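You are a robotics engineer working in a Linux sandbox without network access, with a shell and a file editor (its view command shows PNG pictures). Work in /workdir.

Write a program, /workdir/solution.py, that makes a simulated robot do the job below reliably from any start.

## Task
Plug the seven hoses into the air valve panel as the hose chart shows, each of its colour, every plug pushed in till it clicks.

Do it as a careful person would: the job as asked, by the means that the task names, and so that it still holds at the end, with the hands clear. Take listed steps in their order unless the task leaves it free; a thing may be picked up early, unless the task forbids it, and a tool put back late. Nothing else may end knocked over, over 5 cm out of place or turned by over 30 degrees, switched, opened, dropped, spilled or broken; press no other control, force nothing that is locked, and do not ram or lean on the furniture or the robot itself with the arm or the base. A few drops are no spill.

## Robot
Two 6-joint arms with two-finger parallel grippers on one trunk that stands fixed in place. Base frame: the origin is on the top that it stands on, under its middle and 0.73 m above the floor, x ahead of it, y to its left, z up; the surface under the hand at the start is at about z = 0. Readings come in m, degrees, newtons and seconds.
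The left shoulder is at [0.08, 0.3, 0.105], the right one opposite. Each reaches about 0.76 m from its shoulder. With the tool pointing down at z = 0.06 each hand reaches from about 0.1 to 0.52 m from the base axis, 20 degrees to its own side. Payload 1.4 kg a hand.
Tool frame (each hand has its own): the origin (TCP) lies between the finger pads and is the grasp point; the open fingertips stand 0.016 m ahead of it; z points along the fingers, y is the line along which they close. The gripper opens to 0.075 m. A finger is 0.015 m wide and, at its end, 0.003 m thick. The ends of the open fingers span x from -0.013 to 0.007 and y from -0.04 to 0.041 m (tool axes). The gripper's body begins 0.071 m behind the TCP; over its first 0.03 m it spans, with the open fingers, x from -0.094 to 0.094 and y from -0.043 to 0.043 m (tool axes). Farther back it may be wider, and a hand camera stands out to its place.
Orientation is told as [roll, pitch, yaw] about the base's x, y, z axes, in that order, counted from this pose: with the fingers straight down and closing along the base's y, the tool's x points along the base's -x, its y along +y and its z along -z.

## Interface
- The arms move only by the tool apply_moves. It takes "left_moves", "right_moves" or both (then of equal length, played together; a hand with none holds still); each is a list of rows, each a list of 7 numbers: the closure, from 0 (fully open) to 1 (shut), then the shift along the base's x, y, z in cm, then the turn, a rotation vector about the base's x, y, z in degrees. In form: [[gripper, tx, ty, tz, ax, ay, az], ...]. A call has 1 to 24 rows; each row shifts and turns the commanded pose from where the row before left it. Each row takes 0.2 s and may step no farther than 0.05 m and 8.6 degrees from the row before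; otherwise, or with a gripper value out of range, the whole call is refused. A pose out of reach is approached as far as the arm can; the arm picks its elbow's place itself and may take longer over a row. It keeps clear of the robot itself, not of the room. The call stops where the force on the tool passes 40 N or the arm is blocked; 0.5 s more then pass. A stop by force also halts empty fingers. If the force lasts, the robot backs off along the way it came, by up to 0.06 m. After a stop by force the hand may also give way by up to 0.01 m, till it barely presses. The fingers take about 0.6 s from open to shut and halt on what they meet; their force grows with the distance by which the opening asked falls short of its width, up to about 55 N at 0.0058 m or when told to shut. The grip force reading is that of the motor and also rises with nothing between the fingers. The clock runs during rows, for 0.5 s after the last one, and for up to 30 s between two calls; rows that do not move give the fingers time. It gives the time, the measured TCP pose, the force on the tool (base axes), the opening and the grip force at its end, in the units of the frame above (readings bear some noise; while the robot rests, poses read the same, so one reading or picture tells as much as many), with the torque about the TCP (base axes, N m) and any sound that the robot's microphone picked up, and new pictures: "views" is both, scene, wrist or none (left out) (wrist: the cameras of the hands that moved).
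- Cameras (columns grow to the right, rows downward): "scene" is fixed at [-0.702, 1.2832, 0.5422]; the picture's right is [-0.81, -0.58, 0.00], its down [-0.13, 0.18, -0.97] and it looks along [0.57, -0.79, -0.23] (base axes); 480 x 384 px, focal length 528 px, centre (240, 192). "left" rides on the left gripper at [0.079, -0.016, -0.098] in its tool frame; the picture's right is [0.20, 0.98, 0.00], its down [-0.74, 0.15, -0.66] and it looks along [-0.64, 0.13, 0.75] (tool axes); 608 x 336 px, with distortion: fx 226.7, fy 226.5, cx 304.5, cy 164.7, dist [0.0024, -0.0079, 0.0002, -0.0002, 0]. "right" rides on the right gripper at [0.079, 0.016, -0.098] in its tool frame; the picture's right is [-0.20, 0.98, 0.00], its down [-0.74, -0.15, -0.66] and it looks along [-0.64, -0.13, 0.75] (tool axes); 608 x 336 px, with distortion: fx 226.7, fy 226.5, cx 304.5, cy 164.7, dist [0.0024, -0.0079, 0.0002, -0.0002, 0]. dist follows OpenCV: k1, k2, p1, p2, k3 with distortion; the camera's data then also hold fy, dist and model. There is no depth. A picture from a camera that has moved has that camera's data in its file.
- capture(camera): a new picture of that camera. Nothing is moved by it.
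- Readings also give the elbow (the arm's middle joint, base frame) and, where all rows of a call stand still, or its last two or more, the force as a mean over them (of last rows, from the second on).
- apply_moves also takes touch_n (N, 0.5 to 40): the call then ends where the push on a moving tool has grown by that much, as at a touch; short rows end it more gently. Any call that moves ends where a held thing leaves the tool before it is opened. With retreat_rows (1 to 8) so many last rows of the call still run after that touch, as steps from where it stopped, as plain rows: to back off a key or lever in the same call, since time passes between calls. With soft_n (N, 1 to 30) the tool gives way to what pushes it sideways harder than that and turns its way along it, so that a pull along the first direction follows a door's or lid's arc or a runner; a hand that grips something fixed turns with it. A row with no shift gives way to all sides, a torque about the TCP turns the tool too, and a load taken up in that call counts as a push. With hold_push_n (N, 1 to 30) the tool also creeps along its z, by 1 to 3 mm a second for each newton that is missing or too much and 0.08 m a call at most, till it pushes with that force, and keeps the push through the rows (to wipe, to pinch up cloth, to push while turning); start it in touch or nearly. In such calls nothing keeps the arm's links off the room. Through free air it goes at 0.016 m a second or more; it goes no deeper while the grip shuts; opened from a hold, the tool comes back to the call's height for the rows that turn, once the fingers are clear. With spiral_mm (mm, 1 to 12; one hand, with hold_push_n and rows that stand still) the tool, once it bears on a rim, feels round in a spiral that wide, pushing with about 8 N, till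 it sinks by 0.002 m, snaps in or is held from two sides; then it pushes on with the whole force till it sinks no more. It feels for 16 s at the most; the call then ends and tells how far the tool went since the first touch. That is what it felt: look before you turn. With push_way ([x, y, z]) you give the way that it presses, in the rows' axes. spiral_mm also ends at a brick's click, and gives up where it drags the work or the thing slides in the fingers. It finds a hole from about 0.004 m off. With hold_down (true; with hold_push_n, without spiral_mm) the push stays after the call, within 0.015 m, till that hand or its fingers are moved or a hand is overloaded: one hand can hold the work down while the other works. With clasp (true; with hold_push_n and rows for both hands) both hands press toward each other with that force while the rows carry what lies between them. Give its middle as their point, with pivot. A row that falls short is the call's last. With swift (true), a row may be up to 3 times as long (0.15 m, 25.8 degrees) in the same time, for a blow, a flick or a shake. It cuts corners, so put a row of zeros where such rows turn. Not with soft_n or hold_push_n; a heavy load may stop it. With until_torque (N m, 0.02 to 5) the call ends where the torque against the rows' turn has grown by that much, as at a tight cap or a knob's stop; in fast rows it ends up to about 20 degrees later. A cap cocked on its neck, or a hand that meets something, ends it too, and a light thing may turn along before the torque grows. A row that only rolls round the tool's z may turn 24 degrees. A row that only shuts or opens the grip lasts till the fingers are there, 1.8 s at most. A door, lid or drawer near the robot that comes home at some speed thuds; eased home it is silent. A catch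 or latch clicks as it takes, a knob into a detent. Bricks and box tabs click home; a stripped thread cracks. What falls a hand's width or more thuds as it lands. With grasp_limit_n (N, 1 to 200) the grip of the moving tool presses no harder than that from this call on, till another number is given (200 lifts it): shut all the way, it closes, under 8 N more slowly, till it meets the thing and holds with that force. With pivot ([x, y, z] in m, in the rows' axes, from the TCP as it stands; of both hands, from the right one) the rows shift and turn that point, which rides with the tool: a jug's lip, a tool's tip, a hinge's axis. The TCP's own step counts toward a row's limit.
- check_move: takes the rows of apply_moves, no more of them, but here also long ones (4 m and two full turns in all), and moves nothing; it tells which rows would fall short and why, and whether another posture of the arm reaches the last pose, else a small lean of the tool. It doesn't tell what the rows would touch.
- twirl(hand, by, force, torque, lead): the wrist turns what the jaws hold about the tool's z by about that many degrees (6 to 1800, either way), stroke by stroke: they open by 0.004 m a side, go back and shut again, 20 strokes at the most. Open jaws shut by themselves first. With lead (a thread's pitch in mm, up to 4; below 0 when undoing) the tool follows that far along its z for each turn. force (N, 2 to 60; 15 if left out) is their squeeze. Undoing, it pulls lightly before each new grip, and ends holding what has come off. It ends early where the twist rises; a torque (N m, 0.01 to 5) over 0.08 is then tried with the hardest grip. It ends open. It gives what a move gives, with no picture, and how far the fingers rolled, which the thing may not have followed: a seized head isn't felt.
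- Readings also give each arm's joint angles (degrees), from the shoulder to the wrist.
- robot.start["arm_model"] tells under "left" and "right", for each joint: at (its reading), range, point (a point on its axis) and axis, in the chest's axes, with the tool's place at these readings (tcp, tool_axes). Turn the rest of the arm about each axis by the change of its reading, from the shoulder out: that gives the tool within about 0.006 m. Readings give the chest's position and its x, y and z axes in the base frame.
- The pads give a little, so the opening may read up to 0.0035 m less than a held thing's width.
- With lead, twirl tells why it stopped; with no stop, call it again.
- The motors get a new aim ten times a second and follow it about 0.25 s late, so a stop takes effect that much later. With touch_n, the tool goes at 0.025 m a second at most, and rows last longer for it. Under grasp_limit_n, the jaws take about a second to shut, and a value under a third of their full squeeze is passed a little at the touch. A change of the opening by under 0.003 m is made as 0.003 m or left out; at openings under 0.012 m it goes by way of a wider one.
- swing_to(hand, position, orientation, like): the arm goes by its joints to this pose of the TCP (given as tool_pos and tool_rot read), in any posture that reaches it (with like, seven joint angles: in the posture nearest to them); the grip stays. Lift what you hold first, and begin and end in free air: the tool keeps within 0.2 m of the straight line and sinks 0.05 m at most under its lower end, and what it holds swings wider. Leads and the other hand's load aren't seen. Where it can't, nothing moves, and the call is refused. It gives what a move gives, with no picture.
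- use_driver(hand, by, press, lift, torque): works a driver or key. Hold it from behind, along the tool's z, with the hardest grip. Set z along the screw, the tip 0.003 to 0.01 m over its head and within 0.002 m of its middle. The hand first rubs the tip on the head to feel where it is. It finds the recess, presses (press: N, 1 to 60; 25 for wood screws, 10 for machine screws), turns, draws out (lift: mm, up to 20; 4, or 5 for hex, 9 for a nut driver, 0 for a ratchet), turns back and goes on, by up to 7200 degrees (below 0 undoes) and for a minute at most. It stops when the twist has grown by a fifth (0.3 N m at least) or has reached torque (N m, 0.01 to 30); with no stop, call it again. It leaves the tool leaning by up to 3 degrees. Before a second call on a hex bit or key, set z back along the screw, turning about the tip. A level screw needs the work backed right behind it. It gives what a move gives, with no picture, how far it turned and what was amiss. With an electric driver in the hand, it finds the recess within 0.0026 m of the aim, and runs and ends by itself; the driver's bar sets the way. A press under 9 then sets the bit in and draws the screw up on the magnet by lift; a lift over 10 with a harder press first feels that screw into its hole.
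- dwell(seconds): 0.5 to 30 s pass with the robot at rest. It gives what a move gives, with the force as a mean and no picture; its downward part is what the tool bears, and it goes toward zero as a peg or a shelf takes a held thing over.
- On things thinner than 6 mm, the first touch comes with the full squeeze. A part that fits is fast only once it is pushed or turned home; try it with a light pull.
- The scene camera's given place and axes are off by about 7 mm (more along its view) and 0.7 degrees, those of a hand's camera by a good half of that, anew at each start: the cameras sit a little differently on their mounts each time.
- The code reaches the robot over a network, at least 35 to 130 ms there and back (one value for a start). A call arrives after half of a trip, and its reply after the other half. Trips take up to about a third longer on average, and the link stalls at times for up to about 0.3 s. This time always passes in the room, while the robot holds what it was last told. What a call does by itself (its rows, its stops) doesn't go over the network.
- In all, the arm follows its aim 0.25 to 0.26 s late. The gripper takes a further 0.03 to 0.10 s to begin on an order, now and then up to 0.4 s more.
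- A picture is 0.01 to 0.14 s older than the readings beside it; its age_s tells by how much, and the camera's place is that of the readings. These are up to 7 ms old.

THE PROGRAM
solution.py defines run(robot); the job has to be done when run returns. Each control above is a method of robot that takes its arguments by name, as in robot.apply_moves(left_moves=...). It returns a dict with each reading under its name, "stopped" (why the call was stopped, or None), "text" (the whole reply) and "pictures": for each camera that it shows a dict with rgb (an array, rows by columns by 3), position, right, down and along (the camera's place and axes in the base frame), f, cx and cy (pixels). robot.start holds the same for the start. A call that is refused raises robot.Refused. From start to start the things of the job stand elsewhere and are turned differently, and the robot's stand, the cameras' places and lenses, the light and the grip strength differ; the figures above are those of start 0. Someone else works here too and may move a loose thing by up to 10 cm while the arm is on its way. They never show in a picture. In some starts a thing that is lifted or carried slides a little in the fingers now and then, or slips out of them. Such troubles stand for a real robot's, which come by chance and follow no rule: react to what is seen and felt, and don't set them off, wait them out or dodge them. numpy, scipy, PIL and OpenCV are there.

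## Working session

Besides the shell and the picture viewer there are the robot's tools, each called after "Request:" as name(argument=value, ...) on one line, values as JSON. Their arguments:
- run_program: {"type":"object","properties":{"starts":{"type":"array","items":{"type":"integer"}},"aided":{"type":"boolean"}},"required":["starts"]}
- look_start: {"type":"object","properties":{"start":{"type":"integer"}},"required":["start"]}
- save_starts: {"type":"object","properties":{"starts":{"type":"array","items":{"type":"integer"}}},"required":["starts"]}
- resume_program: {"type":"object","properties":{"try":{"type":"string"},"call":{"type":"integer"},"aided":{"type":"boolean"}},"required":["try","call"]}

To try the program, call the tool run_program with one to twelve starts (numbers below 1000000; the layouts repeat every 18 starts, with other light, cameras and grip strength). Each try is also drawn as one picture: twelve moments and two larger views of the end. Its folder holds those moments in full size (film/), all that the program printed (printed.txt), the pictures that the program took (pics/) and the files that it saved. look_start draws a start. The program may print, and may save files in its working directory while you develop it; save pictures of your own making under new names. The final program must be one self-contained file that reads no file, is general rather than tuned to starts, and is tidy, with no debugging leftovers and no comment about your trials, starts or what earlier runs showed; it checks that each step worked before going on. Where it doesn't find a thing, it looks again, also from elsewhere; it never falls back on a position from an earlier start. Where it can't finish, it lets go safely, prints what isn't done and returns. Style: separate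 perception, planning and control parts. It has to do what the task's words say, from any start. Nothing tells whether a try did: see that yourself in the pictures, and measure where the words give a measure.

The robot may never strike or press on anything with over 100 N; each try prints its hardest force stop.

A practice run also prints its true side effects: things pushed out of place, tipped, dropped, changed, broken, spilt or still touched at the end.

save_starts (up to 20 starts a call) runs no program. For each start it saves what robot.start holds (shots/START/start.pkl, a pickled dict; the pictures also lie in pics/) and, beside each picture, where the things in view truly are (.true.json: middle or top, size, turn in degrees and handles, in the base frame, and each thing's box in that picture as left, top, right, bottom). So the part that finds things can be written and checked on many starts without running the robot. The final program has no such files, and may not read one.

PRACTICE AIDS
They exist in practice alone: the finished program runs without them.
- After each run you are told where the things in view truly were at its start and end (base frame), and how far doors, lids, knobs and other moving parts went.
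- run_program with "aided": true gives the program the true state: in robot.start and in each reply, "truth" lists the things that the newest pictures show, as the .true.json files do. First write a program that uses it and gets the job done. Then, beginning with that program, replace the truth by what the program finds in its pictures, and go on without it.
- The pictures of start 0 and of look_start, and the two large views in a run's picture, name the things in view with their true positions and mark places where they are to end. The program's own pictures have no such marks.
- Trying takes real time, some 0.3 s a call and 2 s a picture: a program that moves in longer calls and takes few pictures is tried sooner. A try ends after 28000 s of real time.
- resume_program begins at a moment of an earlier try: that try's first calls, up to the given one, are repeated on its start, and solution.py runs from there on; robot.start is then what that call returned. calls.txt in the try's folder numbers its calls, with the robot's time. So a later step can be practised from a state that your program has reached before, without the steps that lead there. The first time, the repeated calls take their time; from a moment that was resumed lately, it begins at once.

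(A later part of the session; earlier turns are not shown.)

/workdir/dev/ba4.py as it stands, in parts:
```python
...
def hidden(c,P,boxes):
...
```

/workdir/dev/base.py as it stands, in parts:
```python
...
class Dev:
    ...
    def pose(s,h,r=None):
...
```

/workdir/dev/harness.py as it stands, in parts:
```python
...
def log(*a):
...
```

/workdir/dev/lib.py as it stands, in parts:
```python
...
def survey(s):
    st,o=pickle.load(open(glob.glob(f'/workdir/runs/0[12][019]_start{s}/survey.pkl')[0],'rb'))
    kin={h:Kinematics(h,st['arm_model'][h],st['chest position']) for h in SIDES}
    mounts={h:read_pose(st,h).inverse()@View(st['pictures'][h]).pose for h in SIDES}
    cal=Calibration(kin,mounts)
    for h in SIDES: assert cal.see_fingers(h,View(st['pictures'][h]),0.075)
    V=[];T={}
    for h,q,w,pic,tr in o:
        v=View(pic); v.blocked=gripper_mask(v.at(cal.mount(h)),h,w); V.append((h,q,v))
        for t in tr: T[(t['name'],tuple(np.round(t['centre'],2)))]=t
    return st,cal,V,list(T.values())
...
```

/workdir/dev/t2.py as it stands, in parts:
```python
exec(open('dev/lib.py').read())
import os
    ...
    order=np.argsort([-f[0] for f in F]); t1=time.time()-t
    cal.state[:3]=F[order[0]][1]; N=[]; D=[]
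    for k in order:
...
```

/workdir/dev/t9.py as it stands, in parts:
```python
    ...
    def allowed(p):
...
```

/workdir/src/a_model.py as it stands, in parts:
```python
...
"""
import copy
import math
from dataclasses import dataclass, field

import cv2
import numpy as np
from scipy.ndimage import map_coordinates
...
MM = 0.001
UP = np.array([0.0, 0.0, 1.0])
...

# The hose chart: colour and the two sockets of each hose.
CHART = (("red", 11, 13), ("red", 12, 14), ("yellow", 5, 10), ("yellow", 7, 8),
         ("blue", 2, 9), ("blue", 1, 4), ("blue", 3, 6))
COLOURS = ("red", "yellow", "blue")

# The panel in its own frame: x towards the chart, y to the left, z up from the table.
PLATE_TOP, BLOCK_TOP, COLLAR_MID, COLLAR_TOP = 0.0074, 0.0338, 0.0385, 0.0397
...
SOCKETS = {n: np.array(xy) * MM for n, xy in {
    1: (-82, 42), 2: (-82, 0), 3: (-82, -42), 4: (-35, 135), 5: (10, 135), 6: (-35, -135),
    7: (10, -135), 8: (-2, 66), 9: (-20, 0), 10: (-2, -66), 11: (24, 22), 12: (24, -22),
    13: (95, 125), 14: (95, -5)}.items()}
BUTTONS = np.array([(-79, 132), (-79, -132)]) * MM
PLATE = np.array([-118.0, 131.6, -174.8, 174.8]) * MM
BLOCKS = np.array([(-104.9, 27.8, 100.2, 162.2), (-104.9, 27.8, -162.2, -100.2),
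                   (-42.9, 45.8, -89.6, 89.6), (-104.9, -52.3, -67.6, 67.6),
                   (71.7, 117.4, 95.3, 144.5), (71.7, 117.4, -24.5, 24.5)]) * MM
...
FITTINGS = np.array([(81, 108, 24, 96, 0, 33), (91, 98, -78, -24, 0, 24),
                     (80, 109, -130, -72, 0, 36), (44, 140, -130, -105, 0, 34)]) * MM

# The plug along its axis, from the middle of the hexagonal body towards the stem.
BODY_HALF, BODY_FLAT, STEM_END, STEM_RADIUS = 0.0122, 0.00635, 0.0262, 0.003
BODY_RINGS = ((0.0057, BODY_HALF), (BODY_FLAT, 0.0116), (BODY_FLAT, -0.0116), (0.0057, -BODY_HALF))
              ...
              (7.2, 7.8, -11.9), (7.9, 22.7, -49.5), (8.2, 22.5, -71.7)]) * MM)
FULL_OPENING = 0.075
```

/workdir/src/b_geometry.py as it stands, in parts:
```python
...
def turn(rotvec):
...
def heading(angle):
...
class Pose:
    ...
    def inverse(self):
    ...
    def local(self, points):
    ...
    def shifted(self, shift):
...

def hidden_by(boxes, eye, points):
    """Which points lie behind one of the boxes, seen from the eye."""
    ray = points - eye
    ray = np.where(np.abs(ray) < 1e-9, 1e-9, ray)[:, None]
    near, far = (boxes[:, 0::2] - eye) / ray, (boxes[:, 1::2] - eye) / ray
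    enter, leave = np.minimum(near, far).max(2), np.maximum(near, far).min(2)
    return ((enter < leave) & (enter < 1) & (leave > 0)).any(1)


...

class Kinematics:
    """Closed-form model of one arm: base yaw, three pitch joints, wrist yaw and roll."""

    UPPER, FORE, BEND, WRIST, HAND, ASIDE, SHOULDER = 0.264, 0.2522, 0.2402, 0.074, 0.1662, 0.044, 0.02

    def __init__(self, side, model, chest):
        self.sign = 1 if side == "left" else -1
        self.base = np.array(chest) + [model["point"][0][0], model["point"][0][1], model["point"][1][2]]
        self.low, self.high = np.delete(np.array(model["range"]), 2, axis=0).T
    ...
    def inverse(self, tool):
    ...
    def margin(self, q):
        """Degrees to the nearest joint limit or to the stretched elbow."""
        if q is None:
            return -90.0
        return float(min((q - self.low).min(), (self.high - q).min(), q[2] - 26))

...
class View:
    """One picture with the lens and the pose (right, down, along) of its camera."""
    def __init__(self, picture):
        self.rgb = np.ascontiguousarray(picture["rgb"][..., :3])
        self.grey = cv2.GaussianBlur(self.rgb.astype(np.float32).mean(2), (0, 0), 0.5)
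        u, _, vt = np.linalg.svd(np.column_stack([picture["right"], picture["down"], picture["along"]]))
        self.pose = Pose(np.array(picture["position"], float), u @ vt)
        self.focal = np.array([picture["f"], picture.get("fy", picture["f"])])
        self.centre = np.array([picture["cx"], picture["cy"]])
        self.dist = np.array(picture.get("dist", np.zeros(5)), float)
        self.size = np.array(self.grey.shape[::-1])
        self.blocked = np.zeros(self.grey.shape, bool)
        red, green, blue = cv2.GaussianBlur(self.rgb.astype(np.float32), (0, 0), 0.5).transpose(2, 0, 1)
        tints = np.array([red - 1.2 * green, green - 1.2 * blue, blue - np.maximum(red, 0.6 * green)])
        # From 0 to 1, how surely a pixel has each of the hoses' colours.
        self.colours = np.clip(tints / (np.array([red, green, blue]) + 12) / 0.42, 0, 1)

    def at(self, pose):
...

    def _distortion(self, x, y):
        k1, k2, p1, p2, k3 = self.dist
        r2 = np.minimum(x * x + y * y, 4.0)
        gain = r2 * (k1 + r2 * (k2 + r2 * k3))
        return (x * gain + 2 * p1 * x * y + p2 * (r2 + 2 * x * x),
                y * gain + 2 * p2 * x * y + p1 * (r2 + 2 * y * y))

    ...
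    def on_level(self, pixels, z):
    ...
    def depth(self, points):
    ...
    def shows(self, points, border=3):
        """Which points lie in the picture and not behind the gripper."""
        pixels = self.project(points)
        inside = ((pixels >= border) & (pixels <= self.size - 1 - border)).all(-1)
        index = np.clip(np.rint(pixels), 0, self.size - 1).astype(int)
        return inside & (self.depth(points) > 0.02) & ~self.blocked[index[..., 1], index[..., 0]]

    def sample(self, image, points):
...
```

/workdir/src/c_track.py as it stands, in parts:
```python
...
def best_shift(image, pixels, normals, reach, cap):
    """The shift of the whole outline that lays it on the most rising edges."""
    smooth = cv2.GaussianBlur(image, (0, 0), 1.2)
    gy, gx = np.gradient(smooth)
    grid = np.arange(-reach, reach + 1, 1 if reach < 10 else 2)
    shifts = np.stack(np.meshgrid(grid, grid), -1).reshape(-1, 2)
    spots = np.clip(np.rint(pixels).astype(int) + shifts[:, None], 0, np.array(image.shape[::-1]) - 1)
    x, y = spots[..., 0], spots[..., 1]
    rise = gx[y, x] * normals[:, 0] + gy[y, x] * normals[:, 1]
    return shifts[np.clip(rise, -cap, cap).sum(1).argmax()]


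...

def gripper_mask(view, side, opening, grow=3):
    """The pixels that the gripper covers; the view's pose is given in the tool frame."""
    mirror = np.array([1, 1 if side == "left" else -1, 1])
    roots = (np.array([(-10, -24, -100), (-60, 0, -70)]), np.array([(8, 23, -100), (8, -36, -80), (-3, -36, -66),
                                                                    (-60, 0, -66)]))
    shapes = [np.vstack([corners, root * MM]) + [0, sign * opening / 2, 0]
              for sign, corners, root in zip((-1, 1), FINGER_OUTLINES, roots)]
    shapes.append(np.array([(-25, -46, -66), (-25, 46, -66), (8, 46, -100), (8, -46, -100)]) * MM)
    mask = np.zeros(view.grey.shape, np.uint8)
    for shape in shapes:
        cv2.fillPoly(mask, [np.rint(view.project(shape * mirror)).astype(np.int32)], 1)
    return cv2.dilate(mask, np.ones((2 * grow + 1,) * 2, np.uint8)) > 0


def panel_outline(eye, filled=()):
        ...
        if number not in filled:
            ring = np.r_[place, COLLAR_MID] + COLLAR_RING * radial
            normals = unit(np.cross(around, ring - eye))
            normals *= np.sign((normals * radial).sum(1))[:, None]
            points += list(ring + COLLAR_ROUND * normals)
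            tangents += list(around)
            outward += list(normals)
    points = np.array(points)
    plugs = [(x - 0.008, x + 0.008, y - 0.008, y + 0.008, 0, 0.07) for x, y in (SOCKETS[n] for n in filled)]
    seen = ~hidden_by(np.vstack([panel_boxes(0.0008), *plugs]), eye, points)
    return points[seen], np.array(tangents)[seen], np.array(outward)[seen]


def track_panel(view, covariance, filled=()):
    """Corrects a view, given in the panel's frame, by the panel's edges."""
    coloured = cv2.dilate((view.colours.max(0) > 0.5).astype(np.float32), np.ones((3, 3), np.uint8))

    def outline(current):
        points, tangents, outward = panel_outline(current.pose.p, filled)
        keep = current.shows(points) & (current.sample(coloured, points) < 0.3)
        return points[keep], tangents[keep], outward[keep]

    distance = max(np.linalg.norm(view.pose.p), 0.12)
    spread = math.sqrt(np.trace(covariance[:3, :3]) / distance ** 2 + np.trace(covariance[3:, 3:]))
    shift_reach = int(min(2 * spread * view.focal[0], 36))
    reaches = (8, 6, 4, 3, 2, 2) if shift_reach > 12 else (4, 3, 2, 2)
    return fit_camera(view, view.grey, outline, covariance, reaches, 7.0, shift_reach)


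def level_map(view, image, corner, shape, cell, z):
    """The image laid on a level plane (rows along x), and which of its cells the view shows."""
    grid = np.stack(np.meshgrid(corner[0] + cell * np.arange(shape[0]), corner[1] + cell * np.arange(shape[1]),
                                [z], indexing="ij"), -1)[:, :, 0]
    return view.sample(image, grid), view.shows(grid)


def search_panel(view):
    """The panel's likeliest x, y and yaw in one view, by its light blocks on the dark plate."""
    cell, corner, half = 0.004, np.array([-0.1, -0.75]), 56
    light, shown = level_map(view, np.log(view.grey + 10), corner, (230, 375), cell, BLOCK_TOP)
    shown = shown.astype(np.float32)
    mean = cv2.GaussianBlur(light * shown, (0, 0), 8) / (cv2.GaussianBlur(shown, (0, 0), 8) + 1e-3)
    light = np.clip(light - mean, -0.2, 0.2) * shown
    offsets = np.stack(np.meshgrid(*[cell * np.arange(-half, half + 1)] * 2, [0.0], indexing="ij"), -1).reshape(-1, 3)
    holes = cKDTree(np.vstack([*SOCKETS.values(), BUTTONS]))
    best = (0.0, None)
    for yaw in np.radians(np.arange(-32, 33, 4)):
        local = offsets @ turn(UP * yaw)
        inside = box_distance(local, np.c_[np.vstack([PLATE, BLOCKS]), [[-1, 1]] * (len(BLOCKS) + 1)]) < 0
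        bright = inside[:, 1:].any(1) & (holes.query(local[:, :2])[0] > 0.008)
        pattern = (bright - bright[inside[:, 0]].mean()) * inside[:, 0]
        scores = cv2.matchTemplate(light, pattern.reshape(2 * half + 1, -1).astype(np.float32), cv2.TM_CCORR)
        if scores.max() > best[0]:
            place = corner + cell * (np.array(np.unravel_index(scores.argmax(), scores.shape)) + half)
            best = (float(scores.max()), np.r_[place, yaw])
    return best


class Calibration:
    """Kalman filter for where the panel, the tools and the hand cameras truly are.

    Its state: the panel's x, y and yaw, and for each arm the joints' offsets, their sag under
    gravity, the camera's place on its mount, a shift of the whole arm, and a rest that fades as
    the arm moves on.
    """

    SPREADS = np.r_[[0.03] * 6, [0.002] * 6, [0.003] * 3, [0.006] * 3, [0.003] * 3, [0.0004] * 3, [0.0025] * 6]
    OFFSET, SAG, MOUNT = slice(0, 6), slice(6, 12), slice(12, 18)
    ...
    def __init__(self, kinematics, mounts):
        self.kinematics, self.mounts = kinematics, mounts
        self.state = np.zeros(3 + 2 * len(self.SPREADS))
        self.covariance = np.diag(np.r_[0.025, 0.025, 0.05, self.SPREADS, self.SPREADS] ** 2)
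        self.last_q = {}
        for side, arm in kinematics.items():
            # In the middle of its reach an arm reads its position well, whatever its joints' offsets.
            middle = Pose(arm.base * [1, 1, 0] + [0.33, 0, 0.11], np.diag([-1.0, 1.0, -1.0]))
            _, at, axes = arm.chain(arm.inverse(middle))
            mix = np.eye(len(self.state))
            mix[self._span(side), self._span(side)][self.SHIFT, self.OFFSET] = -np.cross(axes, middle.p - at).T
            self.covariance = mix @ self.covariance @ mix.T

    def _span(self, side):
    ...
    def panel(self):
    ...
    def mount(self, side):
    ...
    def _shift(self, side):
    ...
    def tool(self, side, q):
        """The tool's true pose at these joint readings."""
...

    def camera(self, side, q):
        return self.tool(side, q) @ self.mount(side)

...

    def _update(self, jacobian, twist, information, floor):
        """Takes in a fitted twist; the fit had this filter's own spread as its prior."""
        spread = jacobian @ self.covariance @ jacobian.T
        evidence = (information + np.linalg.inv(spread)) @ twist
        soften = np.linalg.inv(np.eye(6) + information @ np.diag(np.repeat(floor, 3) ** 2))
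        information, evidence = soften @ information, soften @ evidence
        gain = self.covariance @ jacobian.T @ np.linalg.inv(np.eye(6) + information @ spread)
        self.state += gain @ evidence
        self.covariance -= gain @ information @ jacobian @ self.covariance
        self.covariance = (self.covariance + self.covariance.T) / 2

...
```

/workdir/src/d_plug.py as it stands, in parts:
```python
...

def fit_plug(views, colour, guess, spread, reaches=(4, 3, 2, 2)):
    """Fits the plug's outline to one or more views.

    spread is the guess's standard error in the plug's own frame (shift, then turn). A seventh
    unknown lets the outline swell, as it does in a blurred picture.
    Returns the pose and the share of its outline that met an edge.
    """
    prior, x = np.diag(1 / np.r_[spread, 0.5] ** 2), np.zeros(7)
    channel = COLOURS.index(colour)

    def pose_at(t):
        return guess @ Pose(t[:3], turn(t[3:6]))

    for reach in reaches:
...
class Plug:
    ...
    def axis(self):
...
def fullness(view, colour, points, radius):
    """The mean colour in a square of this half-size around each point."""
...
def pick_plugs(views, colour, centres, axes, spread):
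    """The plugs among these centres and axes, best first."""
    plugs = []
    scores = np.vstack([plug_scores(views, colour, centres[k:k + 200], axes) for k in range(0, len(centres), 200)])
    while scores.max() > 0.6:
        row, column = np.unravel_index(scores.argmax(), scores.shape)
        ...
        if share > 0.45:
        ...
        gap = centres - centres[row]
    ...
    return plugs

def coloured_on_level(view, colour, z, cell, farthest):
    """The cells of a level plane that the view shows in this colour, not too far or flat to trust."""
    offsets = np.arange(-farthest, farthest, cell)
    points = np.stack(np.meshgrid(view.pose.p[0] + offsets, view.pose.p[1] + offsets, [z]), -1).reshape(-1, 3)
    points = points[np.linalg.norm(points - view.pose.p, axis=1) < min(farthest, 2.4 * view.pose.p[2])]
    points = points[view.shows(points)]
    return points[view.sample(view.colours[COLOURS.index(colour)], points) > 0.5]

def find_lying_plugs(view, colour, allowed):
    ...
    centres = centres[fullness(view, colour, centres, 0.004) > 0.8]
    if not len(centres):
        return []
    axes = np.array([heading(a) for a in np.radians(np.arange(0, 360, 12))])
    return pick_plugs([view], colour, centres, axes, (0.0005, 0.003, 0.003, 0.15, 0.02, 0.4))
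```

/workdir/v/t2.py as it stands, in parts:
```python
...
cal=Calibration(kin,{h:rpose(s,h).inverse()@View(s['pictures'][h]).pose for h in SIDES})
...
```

View /workdir/v/o.png

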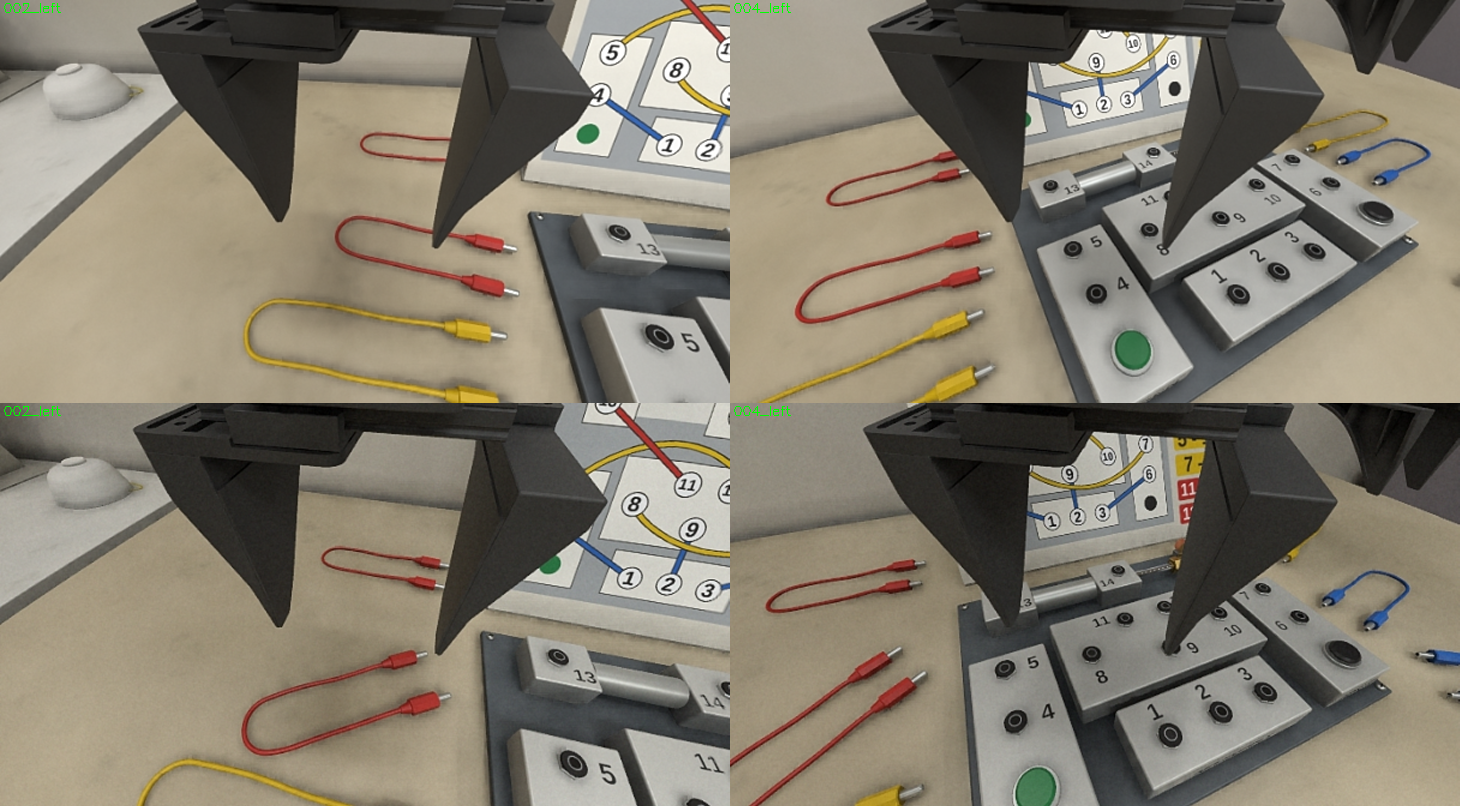

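```bash
cd /workdir; python3 - <<'E'
s=open('src/a_model.py').read()
s=s.replace('''import copy
import math
from dataclasses import dataclass, field
''','''import copy
import functools
import itertools
import math
from dataclasses import dataclass
''')
s=s.replace('''# The hose chart: colour and the two sockets of each hose.
CHART = (("red", 11, 13), ("red", 12, 14), ("yellow", 5, 10), ("yellow", 7, 8),
         ("blue", 2, 9), ("blue", 1, 4), ("blue", 3, 6))
COLOURS = ("red", "yellow", "blue")
''','''# The hose chart: each hose's colour and sockets, from the back of the panel to its front and
# with the outer socket first, so that finished hoses are least in the way.
CHART = (("red", 12, 14), ("red", 13, 11), ("yellow", 5, 10), ("yellow", 7, 8),
         ("blue", 2, 9), ("blue", 1, 4), ("blue", 3, 6))
COLOURS = ("red", "yellow", "blue")
HOSE_LENGTHS = {"red": 0.26, "yellow": 0.32, "blue": 0.22}
PLUG_SPACING = 0.045
''')
s=s.replace('''
# The plug along its axis''','''# Outer walls of the blocks that can stand a plug upright: two ends and the inward direction.
WALLS = np.array([(-104.9, -60, -104.9, 60, 0), (-104.9, 108, -104.9, 154, 0), (-104.9, -154, -104.9, -108, 0),
                  (-97, 162.2, 20, 162.2, -90), (-97, -162.2, 20, -162.2, 90), (80, 144.5, 109, 144.5, -90)])

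# The chart's stand, measured from the green dot on it: the dot's height, the foot's distance
# in front of it, the left and right ends, the top, and how far the face leans back.
DOT_HEIGHT, CHART_FOOT, CHART_LEFT, CHART_RIGHT, CHART_TOP, CHART_LEAN = 0.054, 0.032, 0.05, 0.372, 0.27, 0.52

# The plug along its axis''')
s=s.replace('''FULL_OPENING = 0.075
''','''FULL_OPENING = 0.075
# A finger in steps from its tip (x0, thickness, z0, z1), and the rest of the left hand as boxes.
FINGER_STEPS = np.array([(-8, 4, 9, 15.5), (-16, 6, -1, 9), (-25, 8, -13, -1), (-35, 14, -27, -13),
                         (-47, 20, -42, -27), (-60, 24, -66, -42)]) * MM
HAND_BOXES = np.array([(-94, 10, -45, 45, -170, -66), (62, 95, -34, 2, -118, -84),
                       (10, 62, -22, -2, -130, -105)]) * MM
''')
open('src/a_model.py','w').write(s)

s=open('src/b_geometry.py').read()
a=s.index('def hidden_by('); b=s.index('class Kinematics')
s=s[:a]+'''def first_hit(boxes, eye, rays):
    """How many ray lengths from the eye each ray first meets one of the boxes."""
    rays = np.where(np.abs(rays) < 1e-9, 1e-9, rays)[:, None]
    near, far = (boxes[:, 0::2] - eye) / rays, (boxes[:, 1::2] - eye) / rays
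    enter, leave = np.minimum(near, far).max(2), np.maximum(near, far).min(2)
    return np.where((enter < leave) & (leave > 0), enter, np.inf).min(1)


def grid(*axes):
    return np.stack(np.meshgrid(*axes, indexing="ij"), -1).reshape(-1, len(axes))


def leaning(direction, lean):
    """Tool axes with the body side towards a heading and the fingers leaning that way."""
    return turn(UP * direction) @ turn([0, -lean, 0]) @ np.diag([-1.0, 1.0, -1.0])


def hose_curve(start, start_way, end, end_way, length):
    """Points on a smooth curve of this length that leaves each end in the given direction."""
    t = np.linspace(0, 1, 25)[:, None]
    chord = (1 - t) ** 2 * (1 + 2 * t) * start + t ** 2 * (3 - 2 * t) * end
    bulge = 3 * t * (1 - t) * ((1 - t) * start_way + t * end_way)
    curves = chord + np.linspace(0.01, length, 30)[:, None, None] * bulge
    return curves[np.abs(np.linalg.norm(np.diff(curves, axis=1), axis=2).sum(1) - length).argmin()]


def panel_boxes(filled=(), shrink=0.0):
    """Everything solid on the plate, with the plugs in the filled sockets, in the panel's frame."""
    blocks = np.c_[BLOCKS, np.zeros(len(BLOCKS)), np.full(len(BLOCKS), BLOCK_TOP)]
    posts = [(x, y, 0.014, BLOCK_TOP + 0.009) for x, y in BUTTONS] + [(*SOCKETS[n], 0.008, 0.07) for n in filled]
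    posts = [(x - half, x + half, y - half, y + half, 0, top) for x, y, half, top in posts]
    return np.vstack([blocks, FITTINGS, posts]) + shrink * np.array([1, -1, 1, -1, 0, -1])


'''+s[b:]
s=s.replace('''        self.blocked = np.zeros(self.grey.shape, bool)
''','''        self.horizon = np.full(self.grey.shape, np.inf)
''')
s=s.replace('''    def _distortion(''','''    def cut_off(self, horizon):
        """This view with nothing shown beyond the given distance at each pixel."""
        other = copy.copy(self)
        other.horizon = np.minimum(self.horizon, horizon)
        return other

    def behind(self, frame, boxes):
        """This view without what the boxes, given in that frame, hide."""
        width, height = self.size // 2
        rays = self.rays(grid(np.arange(height), np.arange(width))[:, ::-1] * 2 + 0.5) @ frame.R
        distance = first_hit(boxes, frame.local(self.pose.p), rays).reshape(height, width)
        return self.cut_off(np.kron(distance, np.ones((2, 2))) + 0.003)

    def of(self, colour):
        """This view without what hoses of the other colours hide."""
        others = np.delete(self.colours, COLOURS.index(colour), axis=0).max(0)
        return self.cut_off(np.where(others > 0.6, 0, np.inf))

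    def _distortion(''')
s=s.replace('''        """Which points lie in the picture and not behind the gripper."""''','''        """Which points lie in the picture and are not known to be hidden."""''')
s=s.replace('''        return inside & (self.depth(points) > 0.02) & ~self.blocked[index[..., 1], index[..., 0]]''','''        near = np.linalg.norm(points - self.pose.p, axis=-1) < self.horizon[index[..., 1], index[..., 0]]
        return inside & near & (self.depth(points) > 0.02)''')
open('src/b_geometry.py','w').write(s)

s=open('src/c_track.py').read()
s=s.replace('''def gripper_mask(view, side, opening, grow=3):
    """The pixels that the gripper covers; the view's pose is given in the tool frame."""''','''def gripper_horizon(view, side, opening):
    """Zero at the pixels that the gripper covers; the view's pose is given in the tool frame."""''')
s=s.replace("    return cv2.dilate(mask, np.ones((2 * grow + 1,) * 2, np.uint8)) > 0","    return np.where(cv2.dilate(mask, np.ones((3, 3), np.uint8)) > 0, 0, np.inf)")
s=s.replace('''    plugs = [(x - 0.008, x + 0.008, y - 0.008, y + 0.008, 0, 0.07) for x, y in (SOCKETS[n] for n in filled)]
    seen = ~hidden_by(np.vstack([panel_boxes(0.0008), *plugs]), eye, points)
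''','''    seen = first_hit(panel_boxes(filled, 0.0008), eye, points - eye) >= 1
''')
s=s.replace('''    grid = np.arange(-reach, reach + 1, 1 if reach < 10 else 2)
    shifts = np.stack(np.meshgrid(grid, grid), -1).reshape(-1, 2)
''','''    shifts = grid(*[np.arange(-reach, reach + 1, 1 if reach < 10 else 2)] * 2)
''')
s=s.replace('''    coloured = cv2.dilate((view.colours.max(0) > 0.5).astype(np.float32), np.ones((3, 3), np.uint8))
''','''    covered = (view.colours.max(0) > 0.5) | (view.horizon == 0)
    view = view.cut_off(np.where(cv2.dilate(covered.astype(np.uint8), np.ones((5, 5), np.uint8)), 0, np.inf))
''')
s=s.replace("        keep = current.shows(points) & (current.sample(coloured, points) < 0.3)\n","        keep = current.shows(points)\n")
a=s.index('def level_map('); b=s.index('    mean = cv2.GaussianBlur(light * shown')
s=s[:a]+'''def search_panel(view):
    """The panel's likeliest x, y and yaw in one view, with a score, by its light blocks on the dark plate."""
    cell, corner, shape, half = 0.004, np.array([-0.1, -0.75]), (230, 375), 56
    level = grid(corner[0] + cell * np.arange(shape[0]), corner[1] + cell * np.arange(shape[1]), [BLOCK_TOP])
    light = view.sample(np.log(view.grey + 10), level).reshape(shape)
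    shown = view.shows(level).reshape(shape).astype(np.float32)
'''+s[b:]
s=s.replace('''np.stack(np.meshgrid(*[cell * np.arange(-half, half + 1)] * 2, [0.0], indexing="ij"), -1).reshape(-1, 3)''','''grid(*[cell * np.arange(-half, half + 1)] * 2, [0.0])''')
s=s.replace('''class Calibration:
''','''def find_chart_dots(view, panel):
    """Where green spots of the right size lie behind the panel, in its frame."""
    red, green, blue = view.rgb.astype(float).transpose(2, 0, 1)
    mask = (green > 1.35 * red + 5) & (green > 1.15 * blue) & (view.horizon > 0)
    _, _, stats, centres = cv2.connectedComponentsWithStats(mask.astype(np.uint8))
    places = view.on_level(centres[1:], DOT_HEIGHT)
    areas = stats[1:, cv2.CC_STAT_AREA] * (view.depth(places) / view.focal[0]) ** 2
    return [dot for dot, area in zip(panel.local(places), areas)
            if 1.5e-4 < area < 9e-4 and PLATE[1] < dot[0] < 0.4 and abs(dot[1]) < 0.5]


class Calibration:
''')
s=s.replace('''    def camera(self, side, q):''','''    def margin(self, side, tool):
        """Degrees that the joints keep from their limits at this pose; quick and rough."""
        q = self.kinematics[side].inverse(tool.shifted(-self._shift(side)))
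        offsets = np.degrees(self.state[self._span(side)][self.OFFSET])
        return -90.0 if q is None else self.kinematics[side].margin(q - offsets)

    def camera(self, side, q):''')
s=s.replace('''    def _update(self, jacobian''','''    def place_panel(self, place):
        """Starts the panel's estimate anew."""
        self.state[:3] = place
        self.covariance[:3], self.covariance[:, :3] = 0, 0
        self.covariance[:3, :3] = np.diag([0.025, 0.025, 0.05]) ** 2

    def _update(self, jacobian''')
s=s.replace("np.r_[0.025, 0.025, 0.05, self.SPREADS","np.r_[np.zeros(3), self.SPREADS")
open('src/c_track.py','w').write(s)

s=open('src/b_geometry.py').read()
s=s.replace('''        if q is None:
            return -90.0
        return float(min(''','''        return float(min(''')
open('src/b_geometry.py','w').write(s)

s=open('src/d_plug.py').read()
s=s.replace('''def fit_plug(views, colour, guess, spread, reaches=(4, 3, 2, 2)):''','''def fit_plug(views, colour, guess, spread, reaches=(4, 3, 2, 2), about=0.0):''')
s=s.replace('''    spread is the guess's standard error in the plug's own frame (shift, then turn). A seventh
    unknown lets the outline swell, as it does in a blurred picture.
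''','''    spread is the guess's standard error in the plug's own frame: a shift, then a turn about a
    point on its axis. A seventh unknown lets the outline swell, as it does in a blurred picture.
''')
s=s.replace('''        return guess @ Pose(t[:3], turn(t[3:6]))
''','''        R = turn(t[3:6])
        return guess @ Pose(t[:3] + about * (UP - R[:, 2]), R)
''')
s=s.replace('''    offsets = np.arange(-farthest, farthest, cell)
    points = np.stack(np.meshgrid(view.pose.p[0] + offsets, view.pose.p[1] + offsets, [z]), -1).reshape(-1, 3)
    points = points[np.linalg.norm(points - view.pose.p, axis=1) < min(farthest, 2.4 * view.pose.p[2])]
    points = points[view.shows(points)]
''','''XX''')
a=s.index('def coloured_on_level')
s=s[:a]+'''def shows_well(view, points):
    """Which points the view shows near and steeply enough to find a plug there."""
    rays = points - view.pose.p
    return view.shows(points) & (np.linalg.norm(rays, axis=-1) < np.minimum(0.42, -2.4 * rays[..., 2]))


def plug_coloured(view, colour, points):
    """Which points lie, in this view, on something of this colour that is as thick as a plug."""
    thick = view.sample(view.colours[COLOURS.index(colour)], points) > 0.5
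    thick[thick] = fullness(view, colour, points[thick], 0.004) > 0.75
    return thick


def find_lying_plugs(view, colour, allowed):
    """Plugs that lie on the table, from one view; allowed(points) tells where they can be."""
    view, offsets = view.of(colour), np.arange(-0.38, 0.38, 0.002)
    centres = grid(view.pose.p[0] + offsets, view.pose.p[1] + offsets, [BODY_FLAT])
    centres = centres[shows_well(view, centres)]
    centres = centres[plug_coloured(view, colour, centres)]
    axes = np.array([heading(a) for a in np.radians(np.arange(0, 360, 12))])
    return pick_plugs([view], colour, centres[allowed(centres)], axes, (0.0005, 0.003, 0.003, 0.15, 0.02, 0.4))


def find_plugs(views, colour, allowed, middle, radius):
    """Plugs in any posture around a point, from several views."""
    views, offsets = [view.of(colour) for view in views], np.arange(-radius, radius, 0.003)
    centres = grid(middle[0] + offsets, middle[1] + offsets, np.arange(0.006, 0.1, 0.003))
    for_it, against = np.zeros((2, len(centres)), int)
    for view in views:
        shown, thick = view.shows(centres), plug_coloured(view, colour, centres)
        for_it, against = for_it + (shown & thick), against + (shown & ~thick)
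        keep = against <= len(views) // 4
        centres, for_it, against = centres[keep], for_it[keep], against[keep]
    centres = centres[for_it >= 2 + against]
    centres = centres[allowed(centres)]
    count = np.arange(130) + 0.5
    rise, around = 1.6 * count / len(count) - 1, 2.39996 * count
    axes = np.c_[np.sqrt(1 - rise ** 2) * np.cos(around), np.sqrt(1 - rise ** 2) * np.sin(around), rise]
    return pick_plugs(views, colour, centres[::len(centres) // 1200 + 1], axes, (0.003,) * 3 + (0.25, 0.25, 0.4))
'''
s=s.replace('''    plugs = []
    scores = np.vstack(''','''    if not len(centres):
        return []
    plugs = []
    scores = np.vstack(''')
open('src/d_plug.py','w').write(s)
s=open('dev/lib.py').read()
s=s.replace("v=View(pic); v.blocked=gripper_mask(v.at(cal.mount(h)),h,w);","v=View(pic); v=v.cut_off(gripper_horizon(v.at(cal.mount(h)),h,w));")
open('dev/lib.py','w').write(s)
E
sed -i 's/cal.state\[:3\]=F\[order\[0\]\]\[1\]/cal.place_panel(F[order[0]][1])/' dev/t2.py; python3 dev/t2.py | cut -c1-100 | head -4; sed -n '/^def pick_plugs/,/^def shows_well/p' src/d_plug.py | head -30
```

```text
0 [ 3.8 21.6  7.7  4.6  4.4  2.7  5.9  2.8  3.5] [-6. -6. -2.] [5. 6. 1.] | [5. 4. 3.] [-5. -4. -3.]
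1 [ 3.2 21.6  8.  11.8  1.8  4.9  5.   6.4  4.1] [-9. -3. -0.] [8. 2. 0.] | [-13.   0.  -4.] [13.  2
2 [3.5 6.4 5.2 7.1 3.8 6.7 6.3 3.8 6.4] [-8. -3.  1.] [ 7.  2. -1.] | [-4.  1. -1.] [ 4.  1. -2.] 0.
3 [ 3.3 22.5 10.1  6.9  2.1  6.   6.4  4.9] [-13.  -4.  -3.] [13.  2.  1.] | [ 5. -3.  2.] [-4.  4. 
def pick_plugs(views, colour, centres, axes, spread):
    """The plugs among these centres and axes, best first."""
    if not len(centres):
        return []
    plugs = []
    scores = np.vstack([plug_scores(views, colour, centres[k:k + 200], axes) for k in range(0, len(centres), 200)])
    while scores.max() > 0.6:
        row, column = np.unravel_index(scores.argmax(), scores.shape)
        pose, share = fit_plug(views, colour, plug_pose(centres[row], axes[column]), spread)
        if share > 0.45:
            plugs.append(Plug(colour, pose, (share + scores.max()) / 2))
        gap = centres - centres[row]
        gap -= np.clip(gap @ axes[column], -0.015, 0.015)[:, None] * axes[column]
        scores[np.linalg.norm(gap, axis=1) < (0.009 if share > 0.45 else 0.004)] = 0
    return plugs


def shows_well(view, points):
```

```bash
cd /workdir; ls; ls src dev; wc -l src/*.py; cat src/a_model.py
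```

```text
dev
pics
runs
shots
solution.py
src
start0
v
dev:
ba.py
ba2.py
ba3.py
ba4.py
base.py
cals.pkl
cam.py
e1.py
e2.py
e3.py
err1.py
fing.py
first.pkl
fr.py
harness.py
kin.py
lib.py
mk.sh
plugs.pkl
t1.py
t2.py
t3.py
t4.py
t5.py
t6.py
t7.py
t8.py
t9.py
tab.py
x1.py
x10.py
x11.py
x12.py
x13.py
x2.py
x3.py
x4.py
x5.py
x6.py
x7.py
x8.py
x9.py
xlib.py

src:
a_model.py
b_geometry.py
c_track.py
d_plug.py
g_arm.py
   75 src/a_model.py
  248 src/b_geometry.py
  327 src/c_track.py
  203 src/d_plug.py
  108 src/g_arm.py
  961 total
"""Plugs the seven air hoses into the valve panel as the hose chart shows.

Parts: the known shapes, geometry, perception, planning, control and the job.
Lengths are in metres, joint angles in degrees, other angles in radians.
"""
import copy
import functools
import itertools
import math
from dataclasses import dataclass

import cv2
import numpy as np
from scipy.ndimage import map_coordinates
from scipy.spatial import cKDTree
from scipy.spatial.transform import Rotation

# ======================================================================================
# Known shapes
# ======================================================================================

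MM = 0.001
UP = np.array([0.0, 0.0, 1.0])
SIDES = ("left", "right")

# The hose chart: each hose's colour and sockets, from the back of the panel to its front and
# with the outer socket first, so that finished hoses are least in the way.
CHART = (("red", 12, 14), ("red", 13, 11), ("yellow", 5, 10), ("yellow", 7, 8),
         ("blue", 2, 9), ("blue", 1, 4), ("blue", 3, 6))
COLOURS = ("red", "yellow", "blue")
HOSE_LENGTHS = {"red": 0.26, "yellow": 0.32, "blue": 0.22}
PLUG_SPACING = 0.045

# The panel in its own frame: x towards the chart, y to the left, z up from the table.
PLATE_TOP, BLOCK_TOP, COLLAR_MID, COLLAR_TOP = 0.0074, 0.0338, 0.0385, 0.0397
COLLAR_RING, COLLAR_ROUND = 0.00662, 0.00107
SOCKETS = {n: np.array(xy) * MM for n, xy in {
    1: (-82, 42), 2: (-82, 0), 3: (-82, -42), 4: (-35, 135), 5: (10, 135), 6: (-35, -135),
    7: (10, -135), 8: (-2, 66), 9: (-20, 0), 10: (-2, -66), 11: (24, 22), 12: (24, -22),
    13: (95, 125), 14: (95, -5)}.items()}
BUTTONS = np.array([(-79, 132), (-79, -132)]) * MM
PLATE = np.array([-118.0, 131.6, -174.8, 174.8]) * MM
BLOCKS = np.array([(-104.9, 27.8, 100.2, 162.2), (-104.9, 27.8, -162.2, -100.2),
                   (-42.9, 45.8, -89.6, 89.6), (-104.9, -52.3, -67.6, 67.6),
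                   (71.7, 117.4, 95.3, 144.5), (71.7, 117.4, -24.5, 24.5)]) * MM
# Cylinder, piston rod and brass valve as boxes (x0, x1, y0, y1, z0, z1).
FITTINGS = np.array([(81, 108, 24, 96, 0, 33), (91, 98, -78, -24, 0, 24),
                     (80, 109, -130, -72, 0, 36), (44, 140, -130, -105, 0, 34)]) * MM
# Outer walls of the blocks that can stand a plug upright: two ends and the inward direction.
WALLS = np.array([(-104.9, -60, -104.9, 60, 0), (-104.9, 108, -104.9, 154, 0), (-104.9, -154, -104.9, -108, 0),
                  (-97, 162.2, 20, 162.2, -90), (-97, -162.2, 20, -162.2, 90), (80, 144.5, 109, 144.5, -90)])

# The chart's stand, measured from the green dot on it: the dot's height, the foot's distance
# in front of it, the left and right ends, the top, and how far the face leans back.
DOT_HEIGHT, CHART_FOOT, CHART_LEFT, CHART_RIGHT, CHART_TOP, CHART_LEAN = 0.054, 0.032, 0.05, 0.372, 0.27, 0.52

# The plug along its axis, from the middle of the hexagonal body towards the stem.
BODY_HALF, BODY_FLAT, STEM_END, STEM_RADIUS = 0.0122, 0.00635, 0.0262, 0.003
BODY_RINGS = ((0.0057, BODY_HALF), (BODY_FLAT, 0.0116), (BODY_FLAT, -0.0116), (0.0057, -BODY_HALF))
CONE_END, CONE_RADII, HOSE_RADIUS = -0.020, (0.005, 0.0033), 0.002

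# Outline of the two fingers as the left camera sees them (tool frame, fingers shut).
# The right gripper is the mirror image.
FINGER_OUTLINES = (
    np.array([(-46.9, -1.2, -42.3), (-11.2, -0.1, 13.7), (6.8, 0.3, 16.2), (7.0, -2.6, 14.2),
              (7.2, -7.2, -12.1), (9.1, -23.7, -55.3), (9.2, -23.7, -63.0),
              (-10.4, -23.3, -63.4)]) * MM,
    np.array([(-44.6, 0.6, -37.3), (-5.5, 0.3, 14.7), (7.2, 0.3, 14.8), (7.2, 3.0, 14.5),
              (7.2, 7.8, -11.9), (7.9, 22.7, -49.5), (8.2, 22.5, -71.7)]) * MM)
FULL_OPENING = 0.075
# A finger in steps from its tip (x0, thickness, z0, z1), and the rest of the left hand as boxes.
FINGER_STEPS = np.array([(-8, 4, 9, 15.5), (-16, 6, -1, 9), (-25, 8, -13, -1), (-35, 14, -27, -13),
                         (-47, 20, -42, -27), (-60, 24, -66, -42)]) * MM
HAND_BOXES = np.array([(-94, 10, -45, 45, -170, -66), (62, 95, -34, 2, -118, -84),
                       (10, 62, -22, -2, -130, -105)]) * MM
```

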